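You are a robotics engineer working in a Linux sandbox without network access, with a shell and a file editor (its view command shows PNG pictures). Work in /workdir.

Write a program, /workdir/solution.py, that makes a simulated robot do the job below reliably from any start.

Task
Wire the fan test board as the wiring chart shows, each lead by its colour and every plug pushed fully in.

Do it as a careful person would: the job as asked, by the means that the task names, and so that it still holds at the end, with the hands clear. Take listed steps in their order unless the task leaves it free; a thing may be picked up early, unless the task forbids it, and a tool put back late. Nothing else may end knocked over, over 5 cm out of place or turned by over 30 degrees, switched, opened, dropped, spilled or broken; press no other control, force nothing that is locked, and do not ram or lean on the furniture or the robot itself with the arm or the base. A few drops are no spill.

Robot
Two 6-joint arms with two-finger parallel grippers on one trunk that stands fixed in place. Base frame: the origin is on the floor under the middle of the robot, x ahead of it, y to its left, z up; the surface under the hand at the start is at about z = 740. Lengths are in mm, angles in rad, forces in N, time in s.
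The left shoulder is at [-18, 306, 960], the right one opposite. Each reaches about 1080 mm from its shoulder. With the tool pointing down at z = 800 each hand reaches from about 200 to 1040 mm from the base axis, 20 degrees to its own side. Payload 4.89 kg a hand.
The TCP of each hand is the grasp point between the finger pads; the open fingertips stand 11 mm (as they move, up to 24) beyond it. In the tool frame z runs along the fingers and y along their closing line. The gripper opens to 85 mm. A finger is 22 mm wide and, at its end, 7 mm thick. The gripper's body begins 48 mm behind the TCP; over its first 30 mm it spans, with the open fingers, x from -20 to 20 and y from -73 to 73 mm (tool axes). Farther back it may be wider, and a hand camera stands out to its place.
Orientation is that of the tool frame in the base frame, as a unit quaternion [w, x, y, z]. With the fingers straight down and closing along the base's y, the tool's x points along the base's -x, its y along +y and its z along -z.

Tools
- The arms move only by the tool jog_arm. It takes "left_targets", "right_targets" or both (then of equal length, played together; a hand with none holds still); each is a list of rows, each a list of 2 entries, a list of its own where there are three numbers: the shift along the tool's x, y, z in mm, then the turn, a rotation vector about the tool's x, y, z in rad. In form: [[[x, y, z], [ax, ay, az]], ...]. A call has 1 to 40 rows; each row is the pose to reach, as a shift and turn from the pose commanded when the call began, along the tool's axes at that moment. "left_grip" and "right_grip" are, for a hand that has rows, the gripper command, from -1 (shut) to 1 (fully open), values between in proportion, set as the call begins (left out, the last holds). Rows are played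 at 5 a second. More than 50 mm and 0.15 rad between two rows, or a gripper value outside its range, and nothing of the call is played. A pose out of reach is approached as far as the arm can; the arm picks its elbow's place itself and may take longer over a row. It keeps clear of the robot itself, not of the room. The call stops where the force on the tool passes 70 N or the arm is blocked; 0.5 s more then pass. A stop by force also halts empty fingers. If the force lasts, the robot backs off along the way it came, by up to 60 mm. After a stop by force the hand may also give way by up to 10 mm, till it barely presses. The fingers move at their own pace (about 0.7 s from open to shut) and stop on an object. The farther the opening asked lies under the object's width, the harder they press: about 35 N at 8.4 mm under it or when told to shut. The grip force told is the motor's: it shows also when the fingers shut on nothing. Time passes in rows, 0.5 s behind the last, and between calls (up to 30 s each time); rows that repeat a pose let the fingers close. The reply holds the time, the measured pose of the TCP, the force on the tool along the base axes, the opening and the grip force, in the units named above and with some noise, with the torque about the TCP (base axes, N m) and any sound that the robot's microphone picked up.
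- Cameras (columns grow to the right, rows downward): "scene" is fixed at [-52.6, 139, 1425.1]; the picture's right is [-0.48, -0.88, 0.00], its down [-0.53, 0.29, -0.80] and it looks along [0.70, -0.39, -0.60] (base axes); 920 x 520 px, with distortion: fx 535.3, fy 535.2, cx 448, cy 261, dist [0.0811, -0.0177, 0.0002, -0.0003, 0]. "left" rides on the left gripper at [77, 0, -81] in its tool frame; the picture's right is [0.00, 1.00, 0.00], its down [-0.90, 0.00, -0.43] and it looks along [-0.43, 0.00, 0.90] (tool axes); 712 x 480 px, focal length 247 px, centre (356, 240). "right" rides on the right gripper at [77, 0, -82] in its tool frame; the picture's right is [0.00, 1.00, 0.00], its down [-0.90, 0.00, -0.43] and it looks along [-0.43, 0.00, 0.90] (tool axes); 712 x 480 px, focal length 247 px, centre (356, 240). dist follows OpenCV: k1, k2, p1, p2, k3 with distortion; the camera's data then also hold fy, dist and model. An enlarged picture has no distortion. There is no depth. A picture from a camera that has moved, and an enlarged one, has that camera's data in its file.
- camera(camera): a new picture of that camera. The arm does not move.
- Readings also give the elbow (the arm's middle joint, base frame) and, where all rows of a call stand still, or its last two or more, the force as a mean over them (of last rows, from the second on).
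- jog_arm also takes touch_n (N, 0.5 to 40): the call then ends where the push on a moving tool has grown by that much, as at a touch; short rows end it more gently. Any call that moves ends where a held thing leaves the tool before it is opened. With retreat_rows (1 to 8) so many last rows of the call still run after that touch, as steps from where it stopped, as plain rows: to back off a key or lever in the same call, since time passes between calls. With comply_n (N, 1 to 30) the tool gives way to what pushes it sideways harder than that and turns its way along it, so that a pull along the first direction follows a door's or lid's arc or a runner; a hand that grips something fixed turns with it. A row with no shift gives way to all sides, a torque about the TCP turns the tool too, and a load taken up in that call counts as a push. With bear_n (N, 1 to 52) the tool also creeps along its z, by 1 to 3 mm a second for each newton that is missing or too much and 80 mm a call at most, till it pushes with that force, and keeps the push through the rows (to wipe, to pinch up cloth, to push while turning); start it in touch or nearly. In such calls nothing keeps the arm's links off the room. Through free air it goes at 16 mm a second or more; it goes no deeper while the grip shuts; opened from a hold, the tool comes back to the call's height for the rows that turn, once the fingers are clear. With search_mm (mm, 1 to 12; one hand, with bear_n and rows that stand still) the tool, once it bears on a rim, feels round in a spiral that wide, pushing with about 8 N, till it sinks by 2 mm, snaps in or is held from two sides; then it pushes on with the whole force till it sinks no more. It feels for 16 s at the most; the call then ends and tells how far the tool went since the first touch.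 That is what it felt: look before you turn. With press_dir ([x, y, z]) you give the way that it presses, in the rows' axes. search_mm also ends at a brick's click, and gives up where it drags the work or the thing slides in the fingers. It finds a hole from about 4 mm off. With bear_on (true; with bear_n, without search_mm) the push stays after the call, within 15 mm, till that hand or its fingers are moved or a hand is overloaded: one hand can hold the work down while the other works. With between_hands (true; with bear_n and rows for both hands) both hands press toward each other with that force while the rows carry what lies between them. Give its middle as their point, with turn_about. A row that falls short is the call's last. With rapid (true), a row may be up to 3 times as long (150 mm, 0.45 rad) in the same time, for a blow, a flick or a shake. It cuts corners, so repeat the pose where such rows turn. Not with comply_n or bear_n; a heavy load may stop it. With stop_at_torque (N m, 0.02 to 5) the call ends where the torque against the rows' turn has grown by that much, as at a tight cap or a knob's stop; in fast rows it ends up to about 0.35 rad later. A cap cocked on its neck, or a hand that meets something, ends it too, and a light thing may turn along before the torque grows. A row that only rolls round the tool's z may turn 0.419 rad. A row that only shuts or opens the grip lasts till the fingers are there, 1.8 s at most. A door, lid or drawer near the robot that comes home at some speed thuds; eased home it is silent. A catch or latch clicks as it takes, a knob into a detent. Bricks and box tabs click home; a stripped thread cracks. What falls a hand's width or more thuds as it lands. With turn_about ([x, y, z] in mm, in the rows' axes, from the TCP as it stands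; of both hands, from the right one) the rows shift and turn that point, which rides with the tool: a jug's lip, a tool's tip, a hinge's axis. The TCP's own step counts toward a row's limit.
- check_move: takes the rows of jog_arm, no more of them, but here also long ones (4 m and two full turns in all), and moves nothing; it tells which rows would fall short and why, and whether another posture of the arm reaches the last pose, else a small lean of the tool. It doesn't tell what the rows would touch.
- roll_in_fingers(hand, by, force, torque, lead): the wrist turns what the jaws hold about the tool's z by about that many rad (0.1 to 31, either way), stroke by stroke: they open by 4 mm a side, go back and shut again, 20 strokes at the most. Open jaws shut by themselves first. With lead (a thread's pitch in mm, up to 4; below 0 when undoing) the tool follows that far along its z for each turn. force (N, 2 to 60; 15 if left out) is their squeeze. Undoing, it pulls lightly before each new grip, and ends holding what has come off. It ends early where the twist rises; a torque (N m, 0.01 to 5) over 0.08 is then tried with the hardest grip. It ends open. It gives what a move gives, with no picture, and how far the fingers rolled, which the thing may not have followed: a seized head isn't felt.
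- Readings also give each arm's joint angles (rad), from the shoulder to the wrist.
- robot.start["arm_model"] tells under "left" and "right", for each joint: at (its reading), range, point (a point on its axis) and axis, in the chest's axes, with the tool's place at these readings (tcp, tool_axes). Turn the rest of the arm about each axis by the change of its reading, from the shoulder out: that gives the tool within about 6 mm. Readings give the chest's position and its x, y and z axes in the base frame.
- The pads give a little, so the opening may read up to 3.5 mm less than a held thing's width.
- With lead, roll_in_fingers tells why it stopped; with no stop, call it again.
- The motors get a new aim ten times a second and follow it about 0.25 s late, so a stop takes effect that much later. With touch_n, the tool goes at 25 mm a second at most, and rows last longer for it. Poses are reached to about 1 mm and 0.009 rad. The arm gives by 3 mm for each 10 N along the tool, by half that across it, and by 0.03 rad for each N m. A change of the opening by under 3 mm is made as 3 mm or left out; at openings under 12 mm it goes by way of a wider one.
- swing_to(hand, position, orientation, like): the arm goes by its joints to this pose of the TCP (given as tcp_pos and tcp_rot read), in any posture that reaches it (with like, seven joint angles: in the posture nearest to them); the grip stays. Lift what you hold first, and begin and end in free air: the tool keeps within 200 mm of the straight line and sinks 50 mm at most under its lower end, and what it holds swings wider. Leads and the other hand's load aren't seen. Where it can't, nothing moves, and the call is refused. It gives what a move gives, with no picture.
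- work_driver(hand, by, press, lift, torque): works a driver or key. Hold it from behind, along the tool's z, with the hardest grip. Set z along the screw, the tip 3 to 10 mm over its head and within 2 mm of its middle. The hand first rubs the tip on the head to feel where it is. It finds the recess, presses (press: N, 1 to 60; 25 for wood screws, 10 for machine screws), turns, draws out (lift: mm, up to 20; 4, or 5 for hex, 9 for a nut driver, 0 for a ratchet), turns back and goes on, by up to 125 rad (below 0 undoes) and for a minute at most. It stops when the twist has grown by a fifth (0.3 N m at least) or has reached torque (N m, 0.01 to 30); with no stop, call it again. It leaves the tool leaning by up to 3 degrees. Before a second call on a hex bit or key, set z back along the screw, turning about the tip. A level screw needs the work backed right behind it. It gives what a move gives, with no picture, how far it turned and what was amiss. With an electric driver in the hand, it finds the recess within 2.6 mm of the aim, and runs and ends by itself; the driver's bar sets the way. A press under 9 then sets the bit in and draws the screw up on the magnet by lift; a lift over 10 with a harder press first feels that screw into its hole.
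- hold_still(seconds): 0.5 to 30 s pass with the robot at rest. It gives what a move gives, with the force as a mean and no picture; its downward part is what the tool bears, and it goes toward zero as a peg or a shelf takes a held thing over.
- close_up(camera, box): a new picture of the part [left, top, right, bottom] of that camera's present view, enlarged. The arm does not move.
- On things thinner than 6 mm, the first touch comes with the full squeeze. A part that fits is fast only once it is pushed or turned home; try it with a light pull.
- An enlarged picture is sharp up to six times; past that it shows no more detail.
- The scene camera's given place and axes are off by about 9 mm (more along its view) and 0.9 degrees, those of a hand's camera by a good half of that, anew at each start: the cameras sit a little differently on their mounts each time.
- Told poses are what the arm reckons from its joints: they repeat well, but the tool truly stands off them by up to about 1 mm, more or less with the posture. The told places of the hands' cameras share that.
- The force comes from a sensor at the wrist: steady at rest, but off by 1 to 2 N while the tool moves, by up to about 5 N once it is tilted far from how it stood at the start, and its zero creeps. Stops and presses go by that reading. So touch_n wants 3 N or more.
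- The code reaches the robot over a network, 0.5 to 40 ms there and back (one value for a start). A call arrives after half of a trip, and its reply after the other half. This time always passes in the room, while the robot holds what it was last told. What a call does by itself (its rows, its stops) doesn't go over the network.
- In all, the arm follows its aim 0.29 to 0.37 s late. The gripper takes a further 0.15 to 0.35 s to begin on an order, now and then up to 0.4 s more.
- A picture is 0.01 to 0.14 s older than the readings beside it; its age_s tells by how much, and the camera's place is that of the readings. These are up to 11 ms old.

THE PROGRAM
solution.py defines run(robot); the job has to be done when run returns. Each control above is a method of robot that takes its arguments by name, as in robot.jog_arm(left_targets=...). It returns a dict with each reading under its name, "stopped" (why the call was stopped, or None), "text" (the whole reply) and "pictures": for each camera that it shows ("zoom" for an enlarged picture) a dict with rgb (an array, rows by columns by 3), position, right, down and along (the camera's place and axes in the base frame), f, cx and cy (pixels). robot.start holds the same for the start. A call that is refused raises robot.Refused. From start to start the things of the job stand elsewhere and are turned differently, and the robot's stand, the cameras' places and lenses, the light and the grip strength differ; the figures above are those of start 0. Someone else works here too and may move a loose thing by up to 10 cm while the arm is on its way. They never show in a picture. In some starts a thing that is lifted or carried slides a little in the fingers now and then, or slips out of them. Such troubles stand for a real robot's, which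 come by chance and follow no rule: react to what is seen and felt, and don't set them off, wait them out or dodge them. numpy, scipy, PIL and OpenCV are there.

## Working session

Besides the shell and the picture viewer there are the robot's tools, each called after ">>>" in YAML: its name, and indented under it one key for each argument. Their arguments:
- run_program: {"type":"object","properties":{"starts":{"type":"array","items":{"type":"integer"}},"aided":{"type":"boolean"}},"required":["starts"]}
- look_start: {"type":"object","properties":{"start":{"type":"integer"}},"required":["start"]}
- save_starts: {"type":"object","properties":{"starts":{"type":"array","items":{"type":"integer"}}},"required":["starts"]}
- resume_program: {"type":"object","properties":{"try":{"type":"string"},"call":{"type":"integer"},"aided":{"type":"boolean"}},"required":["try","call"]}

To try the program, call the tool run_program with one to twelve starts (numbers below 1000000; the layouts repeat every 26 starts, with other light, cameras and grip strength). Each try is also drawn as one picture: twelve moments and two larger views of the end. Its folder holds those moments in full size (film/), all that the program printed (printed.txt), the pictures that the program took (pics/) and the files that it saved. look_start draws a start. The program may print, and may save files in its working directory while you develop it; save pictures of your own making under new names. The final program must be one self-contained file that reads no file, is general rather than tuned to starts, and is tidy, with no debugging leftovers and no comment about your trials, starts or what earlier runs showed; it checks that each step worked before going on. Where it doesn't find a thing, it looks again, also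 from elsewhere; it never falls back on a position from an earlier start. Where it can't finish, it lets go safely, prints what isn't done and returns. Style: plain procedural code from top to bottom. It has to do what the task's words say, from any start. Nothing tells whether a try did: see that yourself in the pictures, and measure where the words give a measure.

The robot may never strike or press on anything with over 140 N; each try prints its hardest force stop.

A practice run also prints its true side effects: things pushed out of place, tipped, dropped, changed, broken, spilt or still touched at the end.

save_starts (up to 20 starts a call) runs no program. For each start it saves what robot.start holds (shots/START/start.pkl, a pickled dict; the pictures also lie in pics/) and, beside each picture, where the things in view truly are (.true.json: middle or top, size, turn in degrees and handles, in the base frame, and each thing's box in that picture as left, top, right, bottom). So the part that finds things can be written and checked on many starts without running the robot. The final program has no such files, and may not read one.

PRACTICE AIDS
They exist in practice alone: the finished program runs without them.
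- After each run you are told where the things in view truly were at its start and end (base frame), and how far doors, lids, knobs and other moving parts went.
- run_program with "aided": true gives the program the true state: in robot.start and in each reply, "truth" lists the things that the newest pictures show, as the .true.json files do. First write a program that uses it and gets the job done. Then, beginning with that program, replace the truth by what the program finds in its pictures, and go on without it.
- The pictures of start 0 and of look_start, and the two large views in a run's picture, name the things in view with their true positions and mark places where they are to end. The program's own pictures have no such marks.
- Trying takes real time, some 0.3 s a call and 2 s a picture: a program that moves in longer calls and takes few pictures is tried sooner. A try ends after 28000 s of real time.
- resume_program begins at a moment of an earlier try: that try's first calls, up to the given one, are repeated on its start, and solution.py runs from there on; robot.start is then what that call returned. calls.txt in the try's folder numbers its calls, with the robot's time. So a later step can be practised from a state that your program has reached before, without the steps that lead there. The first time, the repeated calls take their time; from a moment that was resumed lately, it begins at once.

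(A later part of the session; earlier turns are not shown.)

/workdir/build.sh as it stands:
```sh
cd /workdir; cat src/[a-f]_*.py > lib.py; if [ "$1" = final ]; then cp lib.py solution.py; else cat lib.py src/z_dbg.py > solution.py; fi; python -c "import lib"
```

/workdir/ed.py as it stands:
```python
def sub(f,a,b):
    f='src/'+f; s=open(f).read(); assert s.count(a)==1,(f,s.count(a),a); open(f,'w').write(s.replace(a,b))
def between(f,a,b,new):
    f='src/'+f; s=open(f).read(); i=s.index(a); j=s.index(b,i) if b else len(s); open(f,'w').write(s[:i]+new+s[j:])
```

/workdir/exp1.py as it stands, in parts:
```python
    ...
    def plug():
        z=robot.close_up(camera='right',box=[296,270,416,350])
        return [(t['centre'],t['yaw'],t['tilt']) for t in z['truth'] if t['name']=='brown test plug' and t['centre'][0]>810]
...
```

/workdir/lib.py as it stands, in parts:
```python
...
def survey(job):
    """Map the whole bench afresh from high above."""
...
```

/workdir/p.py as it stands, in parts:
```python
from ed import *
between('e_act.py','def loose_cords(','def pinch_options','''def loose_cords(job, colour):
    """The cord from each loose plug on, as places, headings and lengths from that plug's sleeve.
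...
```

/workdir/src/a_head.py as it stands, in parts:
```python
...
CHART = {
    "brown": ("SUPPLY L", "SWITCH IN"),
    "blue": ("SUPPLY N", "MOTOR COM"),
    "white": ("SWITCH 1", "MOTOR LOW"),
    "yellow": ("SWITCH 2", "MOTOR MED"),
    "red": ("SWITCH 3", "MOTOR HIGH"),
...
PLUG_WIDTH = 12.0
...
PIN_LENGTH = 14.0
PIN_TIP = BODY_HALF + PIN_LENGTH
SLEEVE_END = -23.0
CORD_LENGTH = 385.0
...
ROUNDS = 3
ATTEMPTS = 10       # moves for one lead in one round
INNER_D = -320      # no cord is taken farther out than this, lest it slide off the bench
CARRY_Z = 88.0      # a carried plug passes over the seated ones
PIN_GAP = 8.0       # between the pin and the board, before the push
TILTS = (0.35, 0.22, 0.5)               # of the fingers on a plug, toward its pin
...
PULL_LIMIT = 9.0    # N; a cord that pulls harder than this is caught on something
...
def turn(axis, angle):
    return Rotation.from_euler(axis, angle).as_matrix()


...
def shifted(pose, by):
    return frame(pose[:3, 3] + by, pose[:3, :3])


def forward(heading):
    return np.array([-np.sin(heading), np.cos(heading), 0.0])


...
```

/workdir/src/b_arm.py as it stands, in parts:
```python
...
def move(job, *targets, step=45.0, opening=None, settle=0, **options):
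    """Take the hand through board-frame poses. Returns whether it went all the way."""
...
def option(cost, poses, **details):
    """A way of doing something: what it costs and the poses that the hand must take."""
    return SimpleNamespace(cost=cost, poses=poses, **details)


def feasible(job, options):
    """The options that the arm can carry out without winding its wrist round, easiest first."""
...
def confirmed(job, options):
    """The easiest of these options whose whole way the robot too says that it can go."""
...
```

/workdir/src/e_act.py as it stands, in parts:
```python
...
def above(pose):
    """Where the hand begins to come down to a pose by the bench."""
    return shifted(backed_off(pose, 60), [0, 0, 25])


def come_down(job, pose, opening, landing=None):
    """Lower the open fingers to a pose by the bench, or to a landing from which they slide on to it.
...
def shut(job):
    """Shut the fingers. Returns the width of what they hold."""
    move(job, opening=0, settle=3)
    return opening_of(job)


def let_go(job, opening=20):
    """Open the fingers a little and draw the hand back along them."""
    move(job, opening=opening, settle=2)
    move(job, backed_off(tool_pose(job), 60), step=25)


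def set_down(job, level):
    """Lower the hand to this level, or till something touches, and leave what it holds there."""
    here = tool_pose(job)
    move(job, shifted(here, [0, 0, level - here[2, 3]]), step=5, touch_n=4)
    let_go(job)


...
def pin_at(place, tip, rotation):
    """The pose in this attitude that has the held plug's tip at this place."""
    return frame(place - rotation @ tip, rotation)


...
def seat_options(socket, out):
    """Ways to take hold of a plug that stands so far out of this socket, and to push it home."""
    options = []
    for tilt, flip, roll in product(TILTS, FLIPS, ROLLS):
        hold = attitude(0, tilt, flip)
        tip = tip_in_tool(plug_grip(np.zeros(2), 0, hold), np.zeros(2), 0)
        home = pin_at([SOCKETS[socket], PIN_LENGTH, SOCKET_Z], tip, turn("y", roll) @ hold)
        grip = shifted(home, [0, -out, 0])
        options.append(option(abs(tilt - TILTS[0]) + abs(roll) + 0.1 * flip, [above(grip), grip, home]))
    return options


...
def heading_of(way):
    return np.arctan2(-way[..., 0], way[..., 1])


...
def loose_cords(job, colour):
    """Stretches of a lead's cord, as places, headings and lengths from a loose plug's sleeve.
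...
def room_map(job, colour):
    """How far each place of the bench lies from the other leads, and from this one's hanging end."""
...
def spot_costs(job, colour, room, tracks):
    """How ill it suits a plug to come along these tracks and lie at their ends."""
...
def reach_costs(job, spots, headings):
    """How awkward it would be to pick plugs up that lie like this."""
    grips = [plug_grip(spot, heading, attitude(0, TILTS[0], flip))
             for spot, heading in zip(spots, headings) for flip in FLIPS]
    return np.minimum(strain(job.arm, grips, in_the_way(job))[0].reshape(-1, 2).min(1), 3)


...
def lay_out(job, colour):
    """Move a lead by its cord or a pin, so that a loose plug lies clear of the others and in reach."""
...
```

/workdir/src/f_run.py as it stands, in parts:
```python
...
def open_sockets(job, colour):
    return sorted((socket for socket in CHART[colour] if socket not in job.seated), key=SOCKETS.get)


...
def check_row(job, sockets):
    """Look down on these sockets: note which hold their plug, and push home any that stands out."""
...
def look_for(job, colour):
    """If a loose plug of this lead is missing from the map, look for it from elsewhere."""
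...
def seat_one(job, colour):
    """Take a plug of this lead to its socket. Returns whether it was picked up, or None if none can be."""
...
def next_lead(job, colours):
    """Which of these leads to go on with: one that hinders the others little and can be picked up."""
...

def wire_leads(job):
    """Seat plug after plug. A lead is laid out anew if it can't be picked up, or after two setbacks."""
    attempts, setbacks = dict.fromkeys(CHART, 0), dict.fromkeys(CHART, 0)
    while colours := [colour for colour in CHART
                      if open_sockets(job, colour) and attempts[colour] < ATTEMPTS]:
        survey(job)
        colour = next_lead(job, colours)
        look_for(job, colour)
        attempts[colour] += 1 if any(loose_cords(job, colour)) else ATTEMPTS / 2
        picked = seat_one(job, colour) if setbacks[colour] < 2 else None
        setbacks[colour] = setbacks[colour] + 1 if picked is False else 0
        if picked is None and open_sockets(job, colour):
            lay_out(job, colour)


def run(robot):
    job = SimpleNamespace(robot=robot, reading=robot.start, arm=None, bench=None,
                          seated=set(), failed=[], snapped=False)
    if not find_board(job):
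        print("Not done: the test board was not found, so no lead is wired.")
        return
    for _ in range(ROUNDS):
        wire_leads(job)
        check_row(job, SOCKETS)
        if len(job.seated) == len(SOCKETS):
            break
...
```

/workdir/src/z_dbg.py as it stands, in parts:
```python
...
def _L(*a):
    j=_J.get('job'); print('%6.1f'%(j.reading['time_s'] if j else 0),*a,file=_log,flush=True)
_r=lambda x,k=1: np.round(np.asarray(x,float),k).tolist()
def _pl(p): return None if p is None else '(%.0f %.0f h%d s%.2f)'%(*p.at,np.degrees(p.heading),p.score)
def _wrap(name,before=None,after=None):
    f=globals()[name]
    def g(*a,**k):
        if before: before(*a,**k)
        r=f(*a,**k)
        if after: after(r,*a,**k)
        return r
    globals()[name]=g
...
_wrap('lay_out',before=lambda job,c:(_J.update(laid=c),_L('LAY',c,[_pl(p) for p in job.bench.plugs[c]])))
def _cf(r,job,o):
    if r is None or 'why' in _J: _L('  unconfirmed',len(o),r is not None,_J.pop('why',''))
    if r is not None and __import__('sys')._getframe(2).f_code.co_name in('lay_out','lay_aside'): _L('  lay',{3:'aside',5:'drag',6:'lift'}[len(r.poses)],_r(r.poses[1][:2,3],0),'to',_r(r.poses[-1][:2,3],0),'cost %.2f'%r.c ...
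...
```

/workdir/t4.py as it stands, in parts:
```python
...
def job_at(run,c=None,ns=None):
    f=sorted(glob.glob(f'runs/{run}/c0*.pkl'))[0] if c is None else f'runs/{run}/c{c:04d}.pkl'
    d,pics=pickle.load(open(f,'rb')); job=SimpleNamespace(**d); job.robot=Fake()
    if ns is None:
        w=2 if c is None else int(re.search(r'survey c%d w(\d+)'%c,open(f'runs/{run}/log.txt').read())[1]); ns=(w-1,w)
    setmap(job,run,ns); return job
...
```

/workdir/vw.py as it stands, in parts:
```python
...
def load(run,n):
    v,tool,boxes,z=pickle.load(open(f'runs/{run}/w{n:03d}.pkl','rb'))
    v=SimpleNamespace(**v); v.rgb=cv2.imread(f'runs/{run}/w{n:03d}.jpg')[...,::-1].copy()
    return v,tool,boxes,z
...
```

```bash
cd /workdir && cat > e41.py <<'EOF'
from ed import *
sub('a_head.py','''ATTEMPTS = 10       # moves for one lead in one round
''','''ATTEMPTS = 10       # moves for one lead in one round
STALLS = 4          # moves for its second plug, before a lead is begun afresh
''')
sub('e_act.py','''        options.append(option(abs(tilt - TILTS[0]) + abs(roll) + 0.1 * flip, [above(grip), grip, home]))
''','''        options.append(option(abs(tilt - TILTS[0]) + abs(roll) + 0.1 * flip, [above(grip), grip, home],
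                              tip=tip, upright=hold))
''')
s=open('src/e_act.py').read().rstrip('\n')+'''


def hoisting_options(job, colour, socket):
    """Ways to pull the plug from this socket, hoist its lead clear and lay it down straight, along the row."""
    half = CORD_LENGTH / 2 - SLEEVE_END
    lines = np.array([np.linspace([u - side * half, d], [u + side * half, d], 40)
                      for u, d, side in product(range(70, 431, 60), (-270, -245, -220), (1, -1))])
    room = room_map(job, colour)
    costs = sum(spot_costs(job, colour, room, tracks)
                + reach_costs(job, tracks[:, -1], heading_of(tracks[:, -1] - tracks[:, 0]))
                for tracks in (lines, lines[:, ::-1]))
    options = []
    for (cost, track), seat in product(zip(costs, lines), feasible(job, seat_options(socket, 0))):
        heading = heading_of(track[-1] - track[0])
        way = forward(heading)
        place = np.array([*track[-1], PLUG_WIDTH / 2 + 1]) + PIN_TIP * way
        laid = pin_at(place, seat.tip, turn("z", heading) @ seat.upright)
        hung = shifted(laid, [0, 0, CORD_LENGTH] - CORD_LENGTH * way)
        pulled = [shifted(seat.poses[1], [0, -PIN_LENGTH - 10, rise]) for rise in (0, 60)]
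        for rise in (90, 45, 0):
            poses = [*seat.poses[:2], *pulled, shifted(hung, [0, 0, rise]), hung,
                     shifted(laid, [0, 0, 25] - 15 * way), laid]
            options.append(option(cost + seat.cost - rise / 90, poses))
    return options


def start_over(job, colour):
    """Unplug a half-wired lead and draw it out from among the others, so that it lies free."""
    socket = next(socket for socket in CHART[colour] if socket in job.seated)
    job.seated.discard(socket)
    choice = confirmed(job, hoisting_options(job, colour, socket))
    if choice is None:
        job.seated.add(socket)
        return
    _, grip, pulled, *way = choice.poses
    if come_down(job, grip, 20) and abs(shut(job) - PLUG_WIDTH) < 2 and move(job, pulled, step=3):
        move(job, *way, step=10, touch_n=PULL_LIMIT)
        set_down(job, way[-1][2, 3])
    else:
        job.failed.append(grip)
        let_go(job)
        check_row(job, [socket])
'''
open('src/e_act.py','w').write(s+'\n\n')
between('f_run.py','def wire_leads','def run','''def wire_leads(job):
    """Seat plug after plug.

    A lead is laid out anew if it can't be picked up, or after two setbacks. If its second plug
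    stays out for all that, the lead is begun afresh.
    """
    attempts, setbacks, stalls = (dict.fromkeys(CHART, 0) for _ in range(3))
    while colours := [colour for colour in CHART
                      if open_sockets(job, colour) and attempts[colour] < ATTEMPTS]:
        survey(job)
        colour = next_lead(job, colours)
        look_for(job, colour)
        effort = 1 if any(loose_cords(job, colour)) else ATTEMPTS / 2
        attempts[colour] += effort
        picked = seat_one(job, colour) if setbacks[colour] < 2 else None
        setbacks[colour] = setbacks[colour] + 1 if picked is False else 0
        stalls[colour] = stalls[colour] + effort if len(open_sockets(job, colour)) == 1 else 0
        if stalls[colour] > STALLS:
            setbacks[colour] = stalls[colour] = 0
            start_over(job, colour)
        elif picked is None and open_sockets(job, colour):
            lay_out(job, colour)


''')
sub('z_dbg.py',"def _cf(r,job,o):","""_wrap('start_over',before=lambda job,c:(_J.update(laid=c),_L('OVER',c,[_pl(p) for p in job.bench.plugs[c]])))
def _cf(r,job,o):
    if r is not None and __import__('sys')._getframe(2).f_code.co_name=='start_over': _L('  lay hoist',_r(r.poses[4][:3,3],0),'to',_r(r.poses[-1][:2,3],0),'cost %.2f'%r.cost)""")
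EOF
python e41.py && tail -c 200 old/src_040/e_act.py | od -c | tail -3; tail -c 60 src/e_act.py | od -c; sh build.sh; cat > t41.py <<'EOF'
from t4 import *
for run in sys.argv[1:]:
    cs=sorted(int(f[-8:-4]) for f in glob.glob(f'runs/{run}/c0*.pkl'))
    for c in cs:
        d,_=pickle.load(open(f'runs/{run}/c{c:04d}.pkl','rb'))
        half=[k for k in CHART if sum(s in d['seated'] for s in CHART[k])==1]
        if not half: continue
        job=job_at(run,c); col=half[0]; s=[s for s in CHART[col] if s in job.seated][0]; job.seated.discard(s)
        t=time.time(); o=hoisting_options(job,col,s); f=feasible(job,o)
        r=f[0] if f else None
        print(run,c,job.arm.name,col,s,len(o),len(f),'%.0fs'%(time.time()-t),r and (np.round(r.poses[4][:3,3]).tolist(),np.round(r.poses[-1][:2,3]).tolist(),round(r.cost,2)),flush=True)
EOF
python t41.py 039_start75 039_start73
```

```text
0000260   s   e   :  \n                                   l   e   t   _
0000300   g   o   (   j   o   b   )  \n
0000310
0000000   r   i   p   )  \n                                   l   e   t
0000020   _   g   o   (   j   o   b   )  \n                            
0000040       c   h   e   c   k   _   r   o   w   (   j   o   b   ,    
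0000060   [   s   o   c   k   e   t   ]   )  \n  \n  \n
0000074
039_start75 33 right brown SUPPLY L 3780 1455 6s ([371.0, -245.0, 503.0], [-14.0, -245.0], np.float64(16.24))
039_start75 46 right brown SUPPLY L 3780 1455 7s ([611.0, -220.0, 503.0], [226.0, -220.0], np.float64(15.15))
039_start75 60 right brown SUPPLY L 3780 1455 7s ([611.0, -220.0, 503.0], [226.0, -220.0], np.float64(15.29))
039_start75 77 right brown SUPPLY L 3780 1455 7s ([371.0, -245.0, 503.0], [-14.0, -245.0], np.float64(13.3))
039_start75 117 right yellow SWITCH 2 2268 849 4s ([491.0, -245.0, 503.0], [106.0, -245.0], np.float64(10.15))
039_start75 156 right blue SUPPLY N 3024 1168 5s ([491.0, -245.0, 503.0], [106.0, -245.0], np.float64(8.09))
039_start75 194 right purple MOTOR AUX 3780 1455 7s ([551.0, -245.0, 503.0], [166.0, -245.0], np.float64(4.72))
039_start75 232 right green CAPACITOR B 3024 1132 6s ([611.0, -245.0, 503.0], [226.0, -245.0], np.float64(1.11))
039_start75 298 right red MOTOR HIGH 2268 876 5s ([431.0, -245.0, 503.0], [46.0, -245.0], np.float64(1.21))
039_start75 311 right red MOTOR HIGH 2268 876 5s ([431.0, -245.0, 503.0], [46.0, -245.0], np.float64(1.21))
039_start75 382 right white MOTOR LOW 2268 858 5s ([431.0, -245.0, 503.0], [46.0, -245.0], np.float64(0.54))
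039_start73 32 right yellow SWITCH 2 1512 468 2s ([611.0, -220.0, 503.0], [226.0, -220.0], np.float64(8.62))
039_start73 70 right red MOTOR HIGH 3024 948 4s ([491.0, -220.0, 503.0], [106.0, -220.0], np.float64(9.79))
039_start73 110 right brown SWITCH IN 2772 870 4s ([491.0, -220.0, 503.0], [106.0, -220.0], np.float64(8.5))
039_start73 149 right blue SUPPLY N 3024 960 4s ([431.0, -220.0, 503.0], [46.0, -220.0], np.float64(4.01))
039_start73 189 right purple MOTOR AUX 3780 1200 5s ([611.0, -245.0, 503.0], [226.0, -245.0], np.float64(4.71))
039_start73 242 right green MOTOR MAIN 3024 960 6s ([611.0, -245.0, 503.0], [226.0, -245.0], np.float64(1.1))
039_start73 304 right white MOTOR LOW 2268 720 5s ([491.0, -245.0, 503.0], [106.0, -245.0], np.float64(0.48))
```

>>> run_program:
  starts: [83,85]

```text
start 83: the program ran to its end; ended at 995 s after 475 calls; force stops 0; side effects: none; picture: runs/042_start83/film.png
truly, at the start (base frame, mm): brown test lead middle [737.0, -138.0, 743.0]; brown test plug middle [817.0, -228.0, 746.0], turned -150.0 degrees; brown test plug middle [775.0, -252.0, 746.0], turned -150.0 degrees; blue test lead middle [435.0, -135.0, 745.0]; blue test plug middle [491.0, -237.0, 746.0], turned -158.0 degrees; blue test plug middle [446.0, -255.0, 746.0], turned -158.0 degrees; white test lead middle [1027.0, -120.0, 743.0]; white test plug middle [1019.0, -240.0, 746.0], turned 165.0 degrees; white test plug middle [973.0, -228.0, 746.0], turned 165.0 degrees; yellow test lead middle [606.0, -96.0, 744.0]; yellow test plug middle [692.0, -186.0, 746.0], turned -149.0 degrees; yellow test plug middle [651.0, -202.0, 746.0], turned -145.0 degrees; red test lead middle [843.0, -146.0, 743.0]; red test plug middle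 [914.0, -245.0, 746.0], turned -156.0 degrees; red test plug middle [870.0, -264.0, 746.0], turned -156.0 degrees; green test lead middle [529.0, -96.0, 744.0]
truly, at the end (base frame, mm): brown test lead middle [792.0, -200.0, 765.0]; brown test plug middle [832.0, -313.0, 792.0], turned -180.0 degrees; brown test plug middle [776.0, -313.0, 792.0], turned -180.0 degrees; blue test lead middle [712.0, -200.0, 767.0]; blue test plug middle [742.0, -313.0, 792.0], turned 180.0 degrees; blue test plug middle [686.0, -312.0, 792.0], turned -180.0 degrees; white test lead middle [760.0, -256.0, 791.0]; white test plug middle [934.0, -313.0, 792.0], turned -180.0 degrees; white test plug middle [585.0, -313.0, 792.0], turned 178.0 degrees; yellow test lead middle [756.0, -225.0, 774.0]; yellow test plug middle [900.0, -313.0, 792.0], turned -179.0 degrees; yellow test plug middle [618.0, -313.0, 792.0], turned 179.0 degrees; red test lead middle [762.0, -215.0, 777.0]; red test plug middle [866.0, -313.0, 792.0], turned -180.0 degrees; red test plug middle [652.0, -313.0, 792.0], turned -1.0 degrees; green test lead middle [489.0, -201.0, 768.0]
All 14 plugs are seated.

start 85: the program ran to its end; ended at 1235 s after 585 calls; force stops 0; side effects: none; picture: runs/042_start85/film.png
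truly, at the start (base frame, mm): brown test lead middle [806.0, -79.0, 743.0]; brown test plug middle [798.0, -199.0, 746.0], turned 165.0 degrees; brown test plug middle [751.0, -186.0, 746.0], turned 165.0 degrees; blue test lead middle [446.0, -20.0, 743.0]; blue test plug middle [497.0, -130.0, 746.0], turned -167.0 degrees; blue test plug middle [450.0, -141.0, 746.0], turned -167.0 degrees; white test lead middle [984.0, -18.0, 744.0]; white test plug middle [1029.0, -135.0, 746.0], turned -168.0 degrees; white test plug middle [988.0, -131.0, 746.0], turned -163.0 degrees; yellow test lead middle [701.0, -78.0, 743.0]; yellow test plug middle [706.0, -199.0, 746.0], turned 171.0 degrees; yellow test plug middle [658.0, -191.0, 746.0], turned 171.0 degrees; red test lead middle [927.0, -55.0, 744.0]; red test plug middle [927.0, -173.0, 746.0], turned 172.0 degrees; red test plug middle [885.0, -170.0, 746.0], turned 167.0 degrees; green test lead middle [536.0, -95.0, 743.0]
truly, at the end (base frame, mm): brown test lead middle [796.0, -149.0, 766.0]; brown test plug middle [832.0, -264.0, 792.0], turned -180.0 degrees; brown test plug middle [776.0, -263.0, 792.0], turned -180.0 degrees; blue test lead middle [710.0, -148.0, 767.0]; blue test plug middle [742.0, -262.0, 792.0], turned -180.0 degrees; blue test plug middle [686.0, -264.0, 792.0], turned -180.0 degrees; white test lead middle [759.0, -205.0, 789.0]; white test plug middle [933.0, -263.0, 792.0], turned -179.0 degrees; white test plug middle [584.0, -263.0, 792.0], turned 178.0 degrees; yellow test lead middle [759.0, -177.0, 767.0]; yellow test plug middle [900.0, -263.0, 792.0], turned -179.0 degrees; yellow test plug middle [618.0, -263.0, 792.0], turned 179.0 degrees; red test lead middle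 [758.0, -160.0, 772.0]; red test plug middle [866.0, -263.0, 792.0], turned -180.0 degrees; red test plug middle [652.0, -264.0, 792.0], turned 180.0 degrees; green test lead middle [500.0, -152.0, 767.0]
All 14 plugs are seated.
```

```bash
cd /workdir; for r in 042_start83 042_start85; do echo == $r; grep -c OVER runs/$r/log.txt; grep -E "leant|blocked|REFUSED|Traceback" runs/$r/log.txt | head; python lg.py $r 450 | cut -c1-200; done
```

```text
== 042_start83
0
 475.1 landed [(217 -129 h-89 s0.80)]
 475.1 SEAT red n1 c232 w39 | (219 -132 h-83 s0.75) MOTOR HIGH flip slide 0 wd 17 cost 0.64
 494.5 mv ok opening: 0 at [203.7, -133.4, 27.0] to F [0.6, -0.4, 0.6] op 16.8
 497.4 FAILED MOTOR HIGH
 504.8 SEAT red n1 c246 w42 | (219 -132 h-86 s0.74) MOTOR HIGH flip lean 0.25 slide 0 wd 17 cost 1.32
 548.9 mv STOP bear_n: 12 at [280.8, -35.4, 81.3] to F [0.1, -0.5, 1.6] op 11.9 the right: [0.7, -4.5, 6.1] | SANK | ok h 9 4.4/18 rise7.0 L-2.7 3.9/6 6.0/12 6.1/22 6.3/32 R12.2 5.6/5 7.0/13 9.8/14 11
 580.2 SEAT purple n2 c280 w45
 580.2 LAY purple [(463 -161 h2 s0.74), (476 -159 h5 s0.67)] c280 w45 | lay lift [487.0, -228.0] to [525.0, -132.0] cost 5.44 | landed [(588 -103 h-68 s0.97), (407 -68 h42 s0.93)]
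 622.8 SEAT purple n2 c297 w48 | (405 -68 h43 s0.95) MOTOR AUX op 18 cost 0.73 | ok h 10 9.3/5 11.0/14 15.5/12
 660.1 SEAT purple n1 c317 w51 | (558 -105 h-84 s0.98) CAPACITOR A flip cost 0.31 | ok h 11 9.3/9 11.0/16 15.6/17
 708.9 SEAT green n2 c336 w54 | (387 -108 h-26 s0.97) CAPACITOR B cost 0.00 | ok h 12 9.1/9 12.4/12 14.2/20
 748.0 SEAT green n1 c356 w57
 752.6 unconfirmed 0 False
 752.6 LAY green [(215 -103 h68 s0.77)] c356 w57 | lay lift [288.0, -132.0] to [406.0, -165.0] cost 1.45 | landed [(363 -101 h56 s0.94)]
 789.7 SEAT green n1 c374 w61 | (361 -103 h49 s0.97) MOTOR MAIN cost 0.00
 826.8 mv STOP bear_n: 12 at [385.2, -32.7, 79.5] to F [-1.3, 0.8, 0.9] op 11.9 the right: [-1.5, -3.2, 3.9] | SANK | ok h 14 3.7/22 rise5.9 L-2.5 2.5/4 5.1/8 5.4/22 5.5/32 R11.9 5.3/4 9.1/6 10.8/14
 848.7 SEAT white n2 c406 w64 | (-40 -100 h-14 s0.97) MOTOR LOW tilt 0.22 lean 0.25 cost 1.52
 872.3 ASIDE | lay aside [314.0, -195.0] to [314.0, -195.0] cost 2.58
 895.1 MOVED MOTOR LOW | landed [(319 -192 h-64 s0.98), (9 -121 h53 s0.98)]
 900.2 SEAT white n2 c424 w67 | (320 -192 h-64 s0.98) MOTOR LOW flip cost 0.85 | ok h 15 9.0/9 10.7/15 14.8/14
 950.2 SEAT white n1 c444 w70 | (49 -145 h59 s0.98) SWITCH 1 roll 0.15 cost 0.15 | ok h 16 9.0/4 10.4/11 11.6/17 16.0/15
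 990.8 ROW w 74 [0.4, -0.1, 0.3, -0.7, -0.1, -1.1, 0.4, 0.1, 0.1, 0.1, -1.3, -0.4, -0.6, -1.1]
 994.6 END cpu 185
== 042_start85
1
 454.6 push True h 10 10.8/9 14.7/10 delta [0.0, 14.6, -0.4] F [0.0, -11.0, -1.0]
 459.9 SEAT purple n2 c219 w32 | (568 -80 h34 s0.97) MOTOR AUX cost 0.00 | ok h 11 10.9/9 14.2/12
 497.7 SEAT purple n1 c237 w35 | (600 -50 h-36 s0.95) CAPACITOR A cost 0.00 | ok h 12 8.3/8 9.9/16 14.5/15
 538.9 SEAT white n2 c256 w38
 552.0 SEAT white n2 c263 w41
 564.8 LAY white [(-93 -142 h52 s0.97), (34 -38 h29 s0.82)] c270 w44 | lay lift [-22.0, -193.0] to [76.0, -177.0] cost 2.38 | landed [(14 -114 h40 s0.97)]
 646.1 SEAT white n2 c287 w47 | (14 -114 h40 s0.95) SWITCH 1 tilt 0.22 roll 0.15 cost 0.50 | ok h 13 9.3/7 11.5/11 14.7/13
 687.3 SEAT white n1 c314 w52 | (46 -62 h43 s0.69) MOTOR LOW tilt 0.50 slide 0 wd 20 cost 2.82
 697.9 mv STOP touch_n: 3.5 at [57.8, -75.1, 31.8] to [56.5, -72.8, 27.2] F [0.2, -0.6, 3.5] op 23.3 TOUCH
 701.3 FAILED MOTOR LOW
 706.1 SEAT white n1 c330 w56
 706.1 LAY white [(46 -43 h37 s0.74)] c330 w56 | lay drag [75.0, -203.0] to [51.0, -184.0] cost 14.18 | landed [(38 -36 h39 s0.77)]
 737.3 SEAT white n1 c347 w59
 737.3 LAY white [(38 -36 h39 s0.77)] c347 w59 | lay drag [91.0, -185.0] to [51.0, -214.0] cost 11.88 | landed [(49 -48 h25 s0.72)]
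 767.9 SEAT white n1 c364 w62
 767.9 OVER white [(49 -48 h25 s0.72)] | lay hoist [427.0, -245.0, 503.0] to [42.0, -245.0] cost 0.86 | landed [(430 -216 h-74 s0.93), (37 -246 h94 s0.90)]
 844.9 SEAT white n2 c381 w64 | (37 -246 h94 s0.95) SWITCH 1 tilt 0.22 roll 0.15 cost 0.31
 893.0 mv STOP bear_n: 12 at [5.2, -25.9, 78.5] to F [-1.2, -1.0, 1.5] op 12.0 the right: [-2.8, -3.3, 5.1] | SANK | push False h 15 5.7/16 rise5.5 L-2.4 3.3/7 4.5/12 6.0/19 6.1/27 R12.0 5.3/5 5.6/13 
 929.2 ASIDE | lay aside [-13.0, -129.0] to [-13.0, -129.0] cost 1.87
 942.0 MOVED SWITCH 1 | landed [(291 -192 h-73 s0.96), (-19 -137 h53 s0.93)]
 947.9 SEAT white n2 c431 w67 | (291 -192 h-73 s0.98) MOTOR LOW flip cost 0.31 | ok h 16 6.6/9 8.2/16 11.1/19 13.0/26
1003.6 ROW w 71 [None, -0.1, 0.2, -0.5, -0.4, 0.2, -0.4, 0.1, 0.3, 0.6, -0.2, 0.8, -0.3, -1.0]
1006.3 SEAT white n1 c462 w73 | (76 -157 h75 s0.94) SWITCH 1 tilt 0.22 roll 0.15 cost 0.61
1046.5 mv STOP bear_n: 12 at [4.9, -28.6, 77.4] to F [-0.0, -2.3, -0.1] op 12.0 the right: [-0.6, -3.4, 4.0] | SANK | push False h 18 5.1/16 rise4.4 L-1.8 5.3/3 6.5/8 6.6/15 7.8/23 8.0/32 R12.0 5.0/8 
1071.0 ASIDE | lay aside [88.0, -229.0] to [88.0, -229.0] cost 0.80
1088.4 MOVED SWITCH 1 | landed [(99 -237 h49 s0.91)]
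1094.2 SEAT white n1 c502 w76 | (99 -237 h47 s0.85) SWITCH 1 tilt 0.22 roll 0.15 cost 0.29
1108.6 mv ok opening: 0 at [104.6, -242.2, 26.7] to F [-0.3, -0.9, 1.6] op 16.3
1111.5 FAILED SWITCH 1
1116.3 SEAT white n1 c516 w79 | (98 -239 h49 s0.84) SWITCH 1 tilt 0.50 roll 0.15 cost 0.71
1131.3 mv ok opening: 0 at [109.5, -248.8, 27.4] to F [-0.4, -1.1, 1.4] op 16.8
1134.1 FAILED SWITCH 1
1139.3 LAY white [(96 -240 h49 s0.91)] c530 w82 | lay lift [128.0, -264.0] to [219.0, -224.0] cost 0.94 | landed [(184 -221 h65 s0.95)]
1175.5 SEAT white n1 c547 w85 | (184 -221 h66 s0.94) SWITCH 1 tilt 0.22 roll 0.15 cost 0.31 | ok h 19 10.1/7 11.4/13 11.5/19 11.8/28 R12.0 7.3/6 9.0/10 12.8/11
1231.1 ROW w 89 [0.7, -0.1, 0.1, -0.7, -0.4, 0.0, -0.7, -0.2, 0.1, 0.1, -0.1, 1.0, -0.1, -0.8]
1235.0 END cpu 186
```

```bash
cd /workdir && python lg.py 042_start85 767 846 full | cut -c1-200; python lg.py 042_start85 846 1100 | cut -c150-420; python - <<'EOF'
import cv2,numpy as np
ims=[cv2.imread(f'runs/042_start85/w{n:03d}.jpg') for n in (61,62,63,64)]
ims=[cv2.resize(i,(600,int(600*i.shape[0]/i.shape[1]))) for i in ims]
h=min(i.shape[0] for i in ims); ims=[i[:h] for i in ims]
cv2.imwrite('v/w.png',np.vstack([np.hstack(ims[:2]),np.hstack(ims[2:])]))
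EOF
```

```text
 767.9 landed [(49 -48 h25 s0.72)]
 767.9 survey c364 w62
 767.9 SEAT white [(49 -48 h25 s0.72)]
 767.9 OVER white [(49 -48 h25 s0.72)]
 767.9 lay hoist [427.0, -245.0, 503.0] to [42.0, -245.0] cost 0.86
 776.7 mv ok touch_n: 3.5 at [2.3, -22.9, 71.8] to [3.1, -22.0, 72.4] F [-0.2, -0.3, 0.7] op 19.9
 778.5 mv ok opening: 0 at [2.7, -23.0, 71.6] to F [2.2, -0.5, 0.8] op 12.0
 835.5 mv ok touch_n: 9.0 at [42.7, -244.2, 27.9] to [42.5, -245.0, 27.6] F [0.2, -1.0, 2.4] op 12.0
 836.3 mv ok touch_n: 4 at [42.8, -244.2, 27.9] to [42.7, -244.2, 27.6] F [-0.2, -1.0, 2.4] op 12.0
 844.9 landed [(430 -216 h-74 s0.93), (37 -246 h94 s0.90)]
 844.9 survey c381 w64
 844.9 SEAT white [(430 -216 h-74 s0.93), (37 -246 h94 s0.90)]

-2.4 3.3/7 4.5/12 6.0/19 6.1/27 R12.0 5.3/5 5.6/13 5.8/21 6.2/29 7.5/35 R12.0 4.4/8 4.6/17 4.6/26 4.8/33 10.6/3





L-1.8 5.3/3 6.5/8 6.6/15 7.8/23 8.0/32 R12.0 5.0/8 5.2/16 5.8/23 6.0/30 11.1/28 15.1/29 17.2/35 delta [1.7, 17.
```

View /workdir/v/w.png

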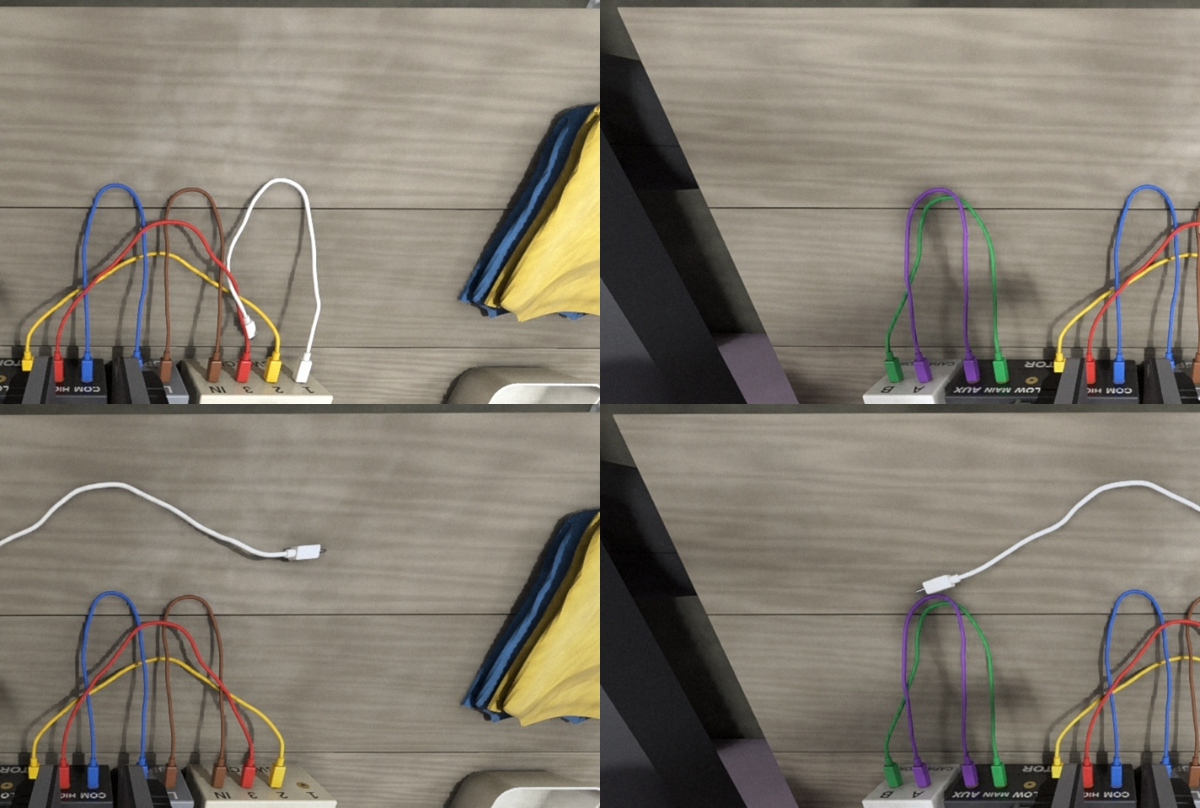

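```bash
cd /workdir && grep -h "ARM" runs/03[6-9]*/log.txt | awk '{print $3,$5,$6}' | sort | uniq -c | sort -k3 | awk '{printf "%s %s %s %s; ", $1,$2,$3,$4}'; echo; for f in runs/039*/log.txt; do echo -n "$(echo $f | cut -d_ -f2 | cut -d/ -f1) $(grep ARM $f | tail -1 | awk '{print $3,$5,$6}') $(tail -1 $f | awk '{print $1}'); "; done
sh build.sh; cat >> solution.py <<'EOF'
_forced=set()
_seat_one=seat_one
def seat_one(job,colour):
    if len(open_sockets(job,colour))==1 and colour not in _forced and len(job.seated)>=3:
        _forced.add(colour); start_over(job,colour); return True
    return _seat_one(job,colour)
EOF
```

```text
1 right [883.0, -374.6,; 1 right [883.2, -375.2,; 1 left [925.6, 324.4,; 1 left [925.6, 325.5,; 1 left [926.0, 535.6,; 1 right [932.6, -275.1,; 1 right [932.9, -274.5,; 1 right [933.1, -323.0,; 1 right [934.2, -323.8,; 1 right [934.3, -274.0,; 1 right [934.6, -325.7,; 1 right [984.9, -324.9,; 
start118 left [925.6, 325.5, 645.0; start202 left [926.0, 535.6, 707.9; start259 right [932.6, -275.1, 724.7; start379 right [934.3, -274.0, 682.1; start71 right [934.6, -325.7, 920.5; start73 right [984.9, -324.9, 757.1; start74 right [933.1, -323.0, 844.2; start75 right [934.2, -323.8, 819.7; start76 right [932.9, -274.5, 841.9; start79 left [925.6, 324.4, 649.3; start81 right [883.2, -375.2, 760.2; start82 right [883.0, -374.6, 727.8; 
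```

>>> run_program:
  starts: [202,73,81]

```text
start 202: the program ran to its end; ended at 1542 s after 583 calls; force stops 0; side effects: none; picture: runs/043_start202/film.png
truly, at the start (base frame, mm): brown test lead middle [682.0, 610.0, 743.0]; brown test plug middle [759.0, 521.0, 746.0], turned -149.0 degrees; brown test plug middle [722.0, 493.0, 746.0], turned -152.0 degrees; blue test lead middle [481.0, 398.0, 745.0]; blue test plug middle [530.0, 286.0, 746.0], turned -161.0 degrees; blue test plug middle [494.0, 282.0, 746.0], turned -162.0 degrees; white test lead middle [817.0, 830.0, 743.0]; white test plug middle [855.0, 716.0, 746.0], turned -173.0 degrees; white test plug middle [808.0, 710.0, 746.0], turned -173.0 degrees; yellow test lead middle [567.0, 492.0, 743.0]; yellow test plug middle [681.0, 452.0, 746.0], turned -121.0 degrees; yellow test plug middle [656.0, 410.0, 746.0], turned -121.0 degrees; red test lead middle [762.0, 642.0, 744.0]; red test plug middle [874.0, 601.0, 746.0], turned -120.0 degrees; red test plug middle [851.0, 558.0, 746.0], turned -122.0 degrees; green test lead middle [518.0, 365.0, 743.0]
truly, at the end (base frame, mm): brown test lead middle [746.0, 535.0, 765.0]; brown test plug middle [845.0, 473.0, 792.0], turned -135.0 degrees; brown test plug middle [805.0, 434.0, 792.0], turned -135.0 degrees; blue test lead middle [685.0, 471.0, 764.0]; blue test plug middle [781.0, 410.0, 792.0], turned -135.0 degrees; blue test plug middle [742.0, 370.0, 792.0], turned -135.0 degrees; white test lead middle [755.0, 460.0, 792.0]; white test plug middle [670.0, 298.0, 792.0], turned -136.0 degrees; white test plug middle [917.0, 545.0, 792.0], turned -133.0 degrees; yellow test lead middle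 [736.0, 469.0, 775.0]; yellow test plug middle [694.0, 322.0, 792.0], turned -135.0 degrees; yellow test plug middle [893.0, 521.0, 792.0], turned 46.0 degrees; red test lead middle [710.0, 456.0, 782.0]; red test plug middle [718.0, 345.0, 792.0], turned -135.0 degrees; red test plug middle [869.0, 497.0, 792.0], turned -135.0 degrees; green test lead middle [519.0, 308.0, 769.0]
All 14 plugs are seated.

start 73: the program ran to its end; ended at 1774 s after 674 calls; force stops 0; side effects: none; picture: runs/043_start73/film.png
truly, at the start (base frame, mm): brown test lead middle [860.0, -121.0, 744.0]; brown test plug middle [843.0, -240.0, 746.0], turned 159.0 degrees; brown test plug middle [798.0, -223.0, 746.0], turned 159.0 degrees; blue test lead middle [577.0, -154.0, 743.0]; blue test plug middle [564.0, -275.0, 746.0], turned 162.0 degrees; blue test plug middle [518.0, -259.0, 746.0], turned 166.0 degrees; white test lead middle [993.0, -18.0, 743.0]; white test plug middle [1035.0, -132.0, 746.0], turned -171.0 degrees; white test plug middle [988.0, -139.0, 746.0], turned -171.0 degrees; yellow test lead middle [731.0, -68.0, 743.0]; yellow test plug middle [757.0, -186.0, 746.0], turned -179.0 degrees; yellow test plug middle [709.0, -186.0, 746.0], turned -179.0 degrees; red test lead middle [882.0, -6.0, 742.0]; red test plug middle [883.0, -127.0, 746.0], turned 169.0 degrees; red test plug middle [836.0, -118.0, 746.0], turned 169.0 degrees; green test lead middle [575.0, -102.0, 745.0]
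truly, at the end (base frame, mm): brown test lead middle [871.0, -224.0, 807.0]; brown test plug middle [882.0, -313.0, 792.0], turned -180.0 degrees; brown test plug middle [826.0, -313.0, 792.0], turned -180.0 degrees; blue test lead middle [750.0, -200.0, 771.0]; blue test plug middle [792.0, -313.0, 792.0], turned 180.0 degrees; blue test plug middle [736.0, -314.0, 792.0], turned -180.0 degrees; white test lead middle [809.0, -253.0, 787.0]; white test plug middle [634.0, -313.0, 792.0], turned 178.0 degrees; white test plug middle [983.0, -313.0, 792.0], turned -179.0 degrees; yellow test lead middle [810.0, -228.0, 766.0]; yellow test plug middle [950.0, -313.0, 792.0], turned -179.0 degrees; yellow test plug middle [668.0, -314.0, 792.0], turned 179.0 degrees; red test lead middle [813.0, -229.0, 776.0]; red test plug middle [702.0, -313.0, 792.0], turned 180.0 degrees; red test plug middle [916.0, -313.0, 792.0], turned 0.0 degrees; green test lead middle [561.0, -222.0, 770.0]
All 14 plugs are seated.

start 81: the program ran to its end; ended at 1679 s after 626 calls; force stops 0; side effects: none; picture: runs/043_start81/film.png
truly, at the start (base frame, mm): brown test lead middle [781.0, -163.0, 743.0]; brown test plug middle [735.0, -276.0, 746.0], turned 148.0 degrees; brown test plug middle [697.0, -247.0, 746.0], turned 145.0 degrees; blue test lead middle [372.0, -146.0, 744.0]; blue test plug middle [460.0, -230.0, 746.0], turned -146.0 degrees; blue test plug middle [420.0, -257.0, 746.0], turned -146.0 degrees; white test lead middle [985.0, -198.0, 743.0]; white test plug middle [967.0, -317.0, 746.0], turned 160.0 degrees; white test plug middle [922.0, -301.0, 746.0], turned 160.0 degrees; yellow test lead middle [591.0, -125.0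, 743.0]; yellow test plug middle [648.0, -236.0, 746.0], turned -168.0 degrees; yellow test plug middle [597.0, -241.0, 746.0], turned -159.0 degrees; red test lead middle [845.0, -115.0, 744.0]; red test plug middle [888.0, -229.0, 746.0], turned -173.0 degrees; red test plug middle [840.0, -235.0, 746.0], turned -171.0 degrees; green test lead middle [531.0, -154.0, 744.0]
truly, at the end (base frame, mm): brown test lead middle [753.0, -249.0, 766.0]; brown test plug middle [782.0, -363.0, 792.0], turned -180.0 degrees; brown test plug middle [726.0, -363.0, 792.0], turned -180.0 degrees; blue test lead middle [636.0, -279.0, 768.0]; blue test plug middle [636.0, -363.0, 792.0], turned -180.0 degrees; blue test plug middle [692.0, -363.0, 792.0], turned 180.0 degrees; white test lead middle [710.0, -302.0, 794.0]; white test plug middle [883.0, -363.0, 792.0], turned -178.0 degrees; white test plug middle [535.0, -363.0, 792.0], turned 179.0 degrees; yellow test lead middle [710.0, -273.0, 776.0]; yellow test plug middle [850.0, -363.0, 792.0], turned -179.0 degrees; yellow test plug middle [568.0, -363.0, 792.0], turned 179.0 degrees; red test lead middle [706.0, -288.0, 785.0]; red test plug middle [602.0, -363.0, 792.0], turned 180.0 degrees; red test plug middle [816.0, -363.0, 792.0], turned 0.0 degrees; green test lead middle [440.0, -251.0, 771.0]
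All 14 plugs are seated.
```

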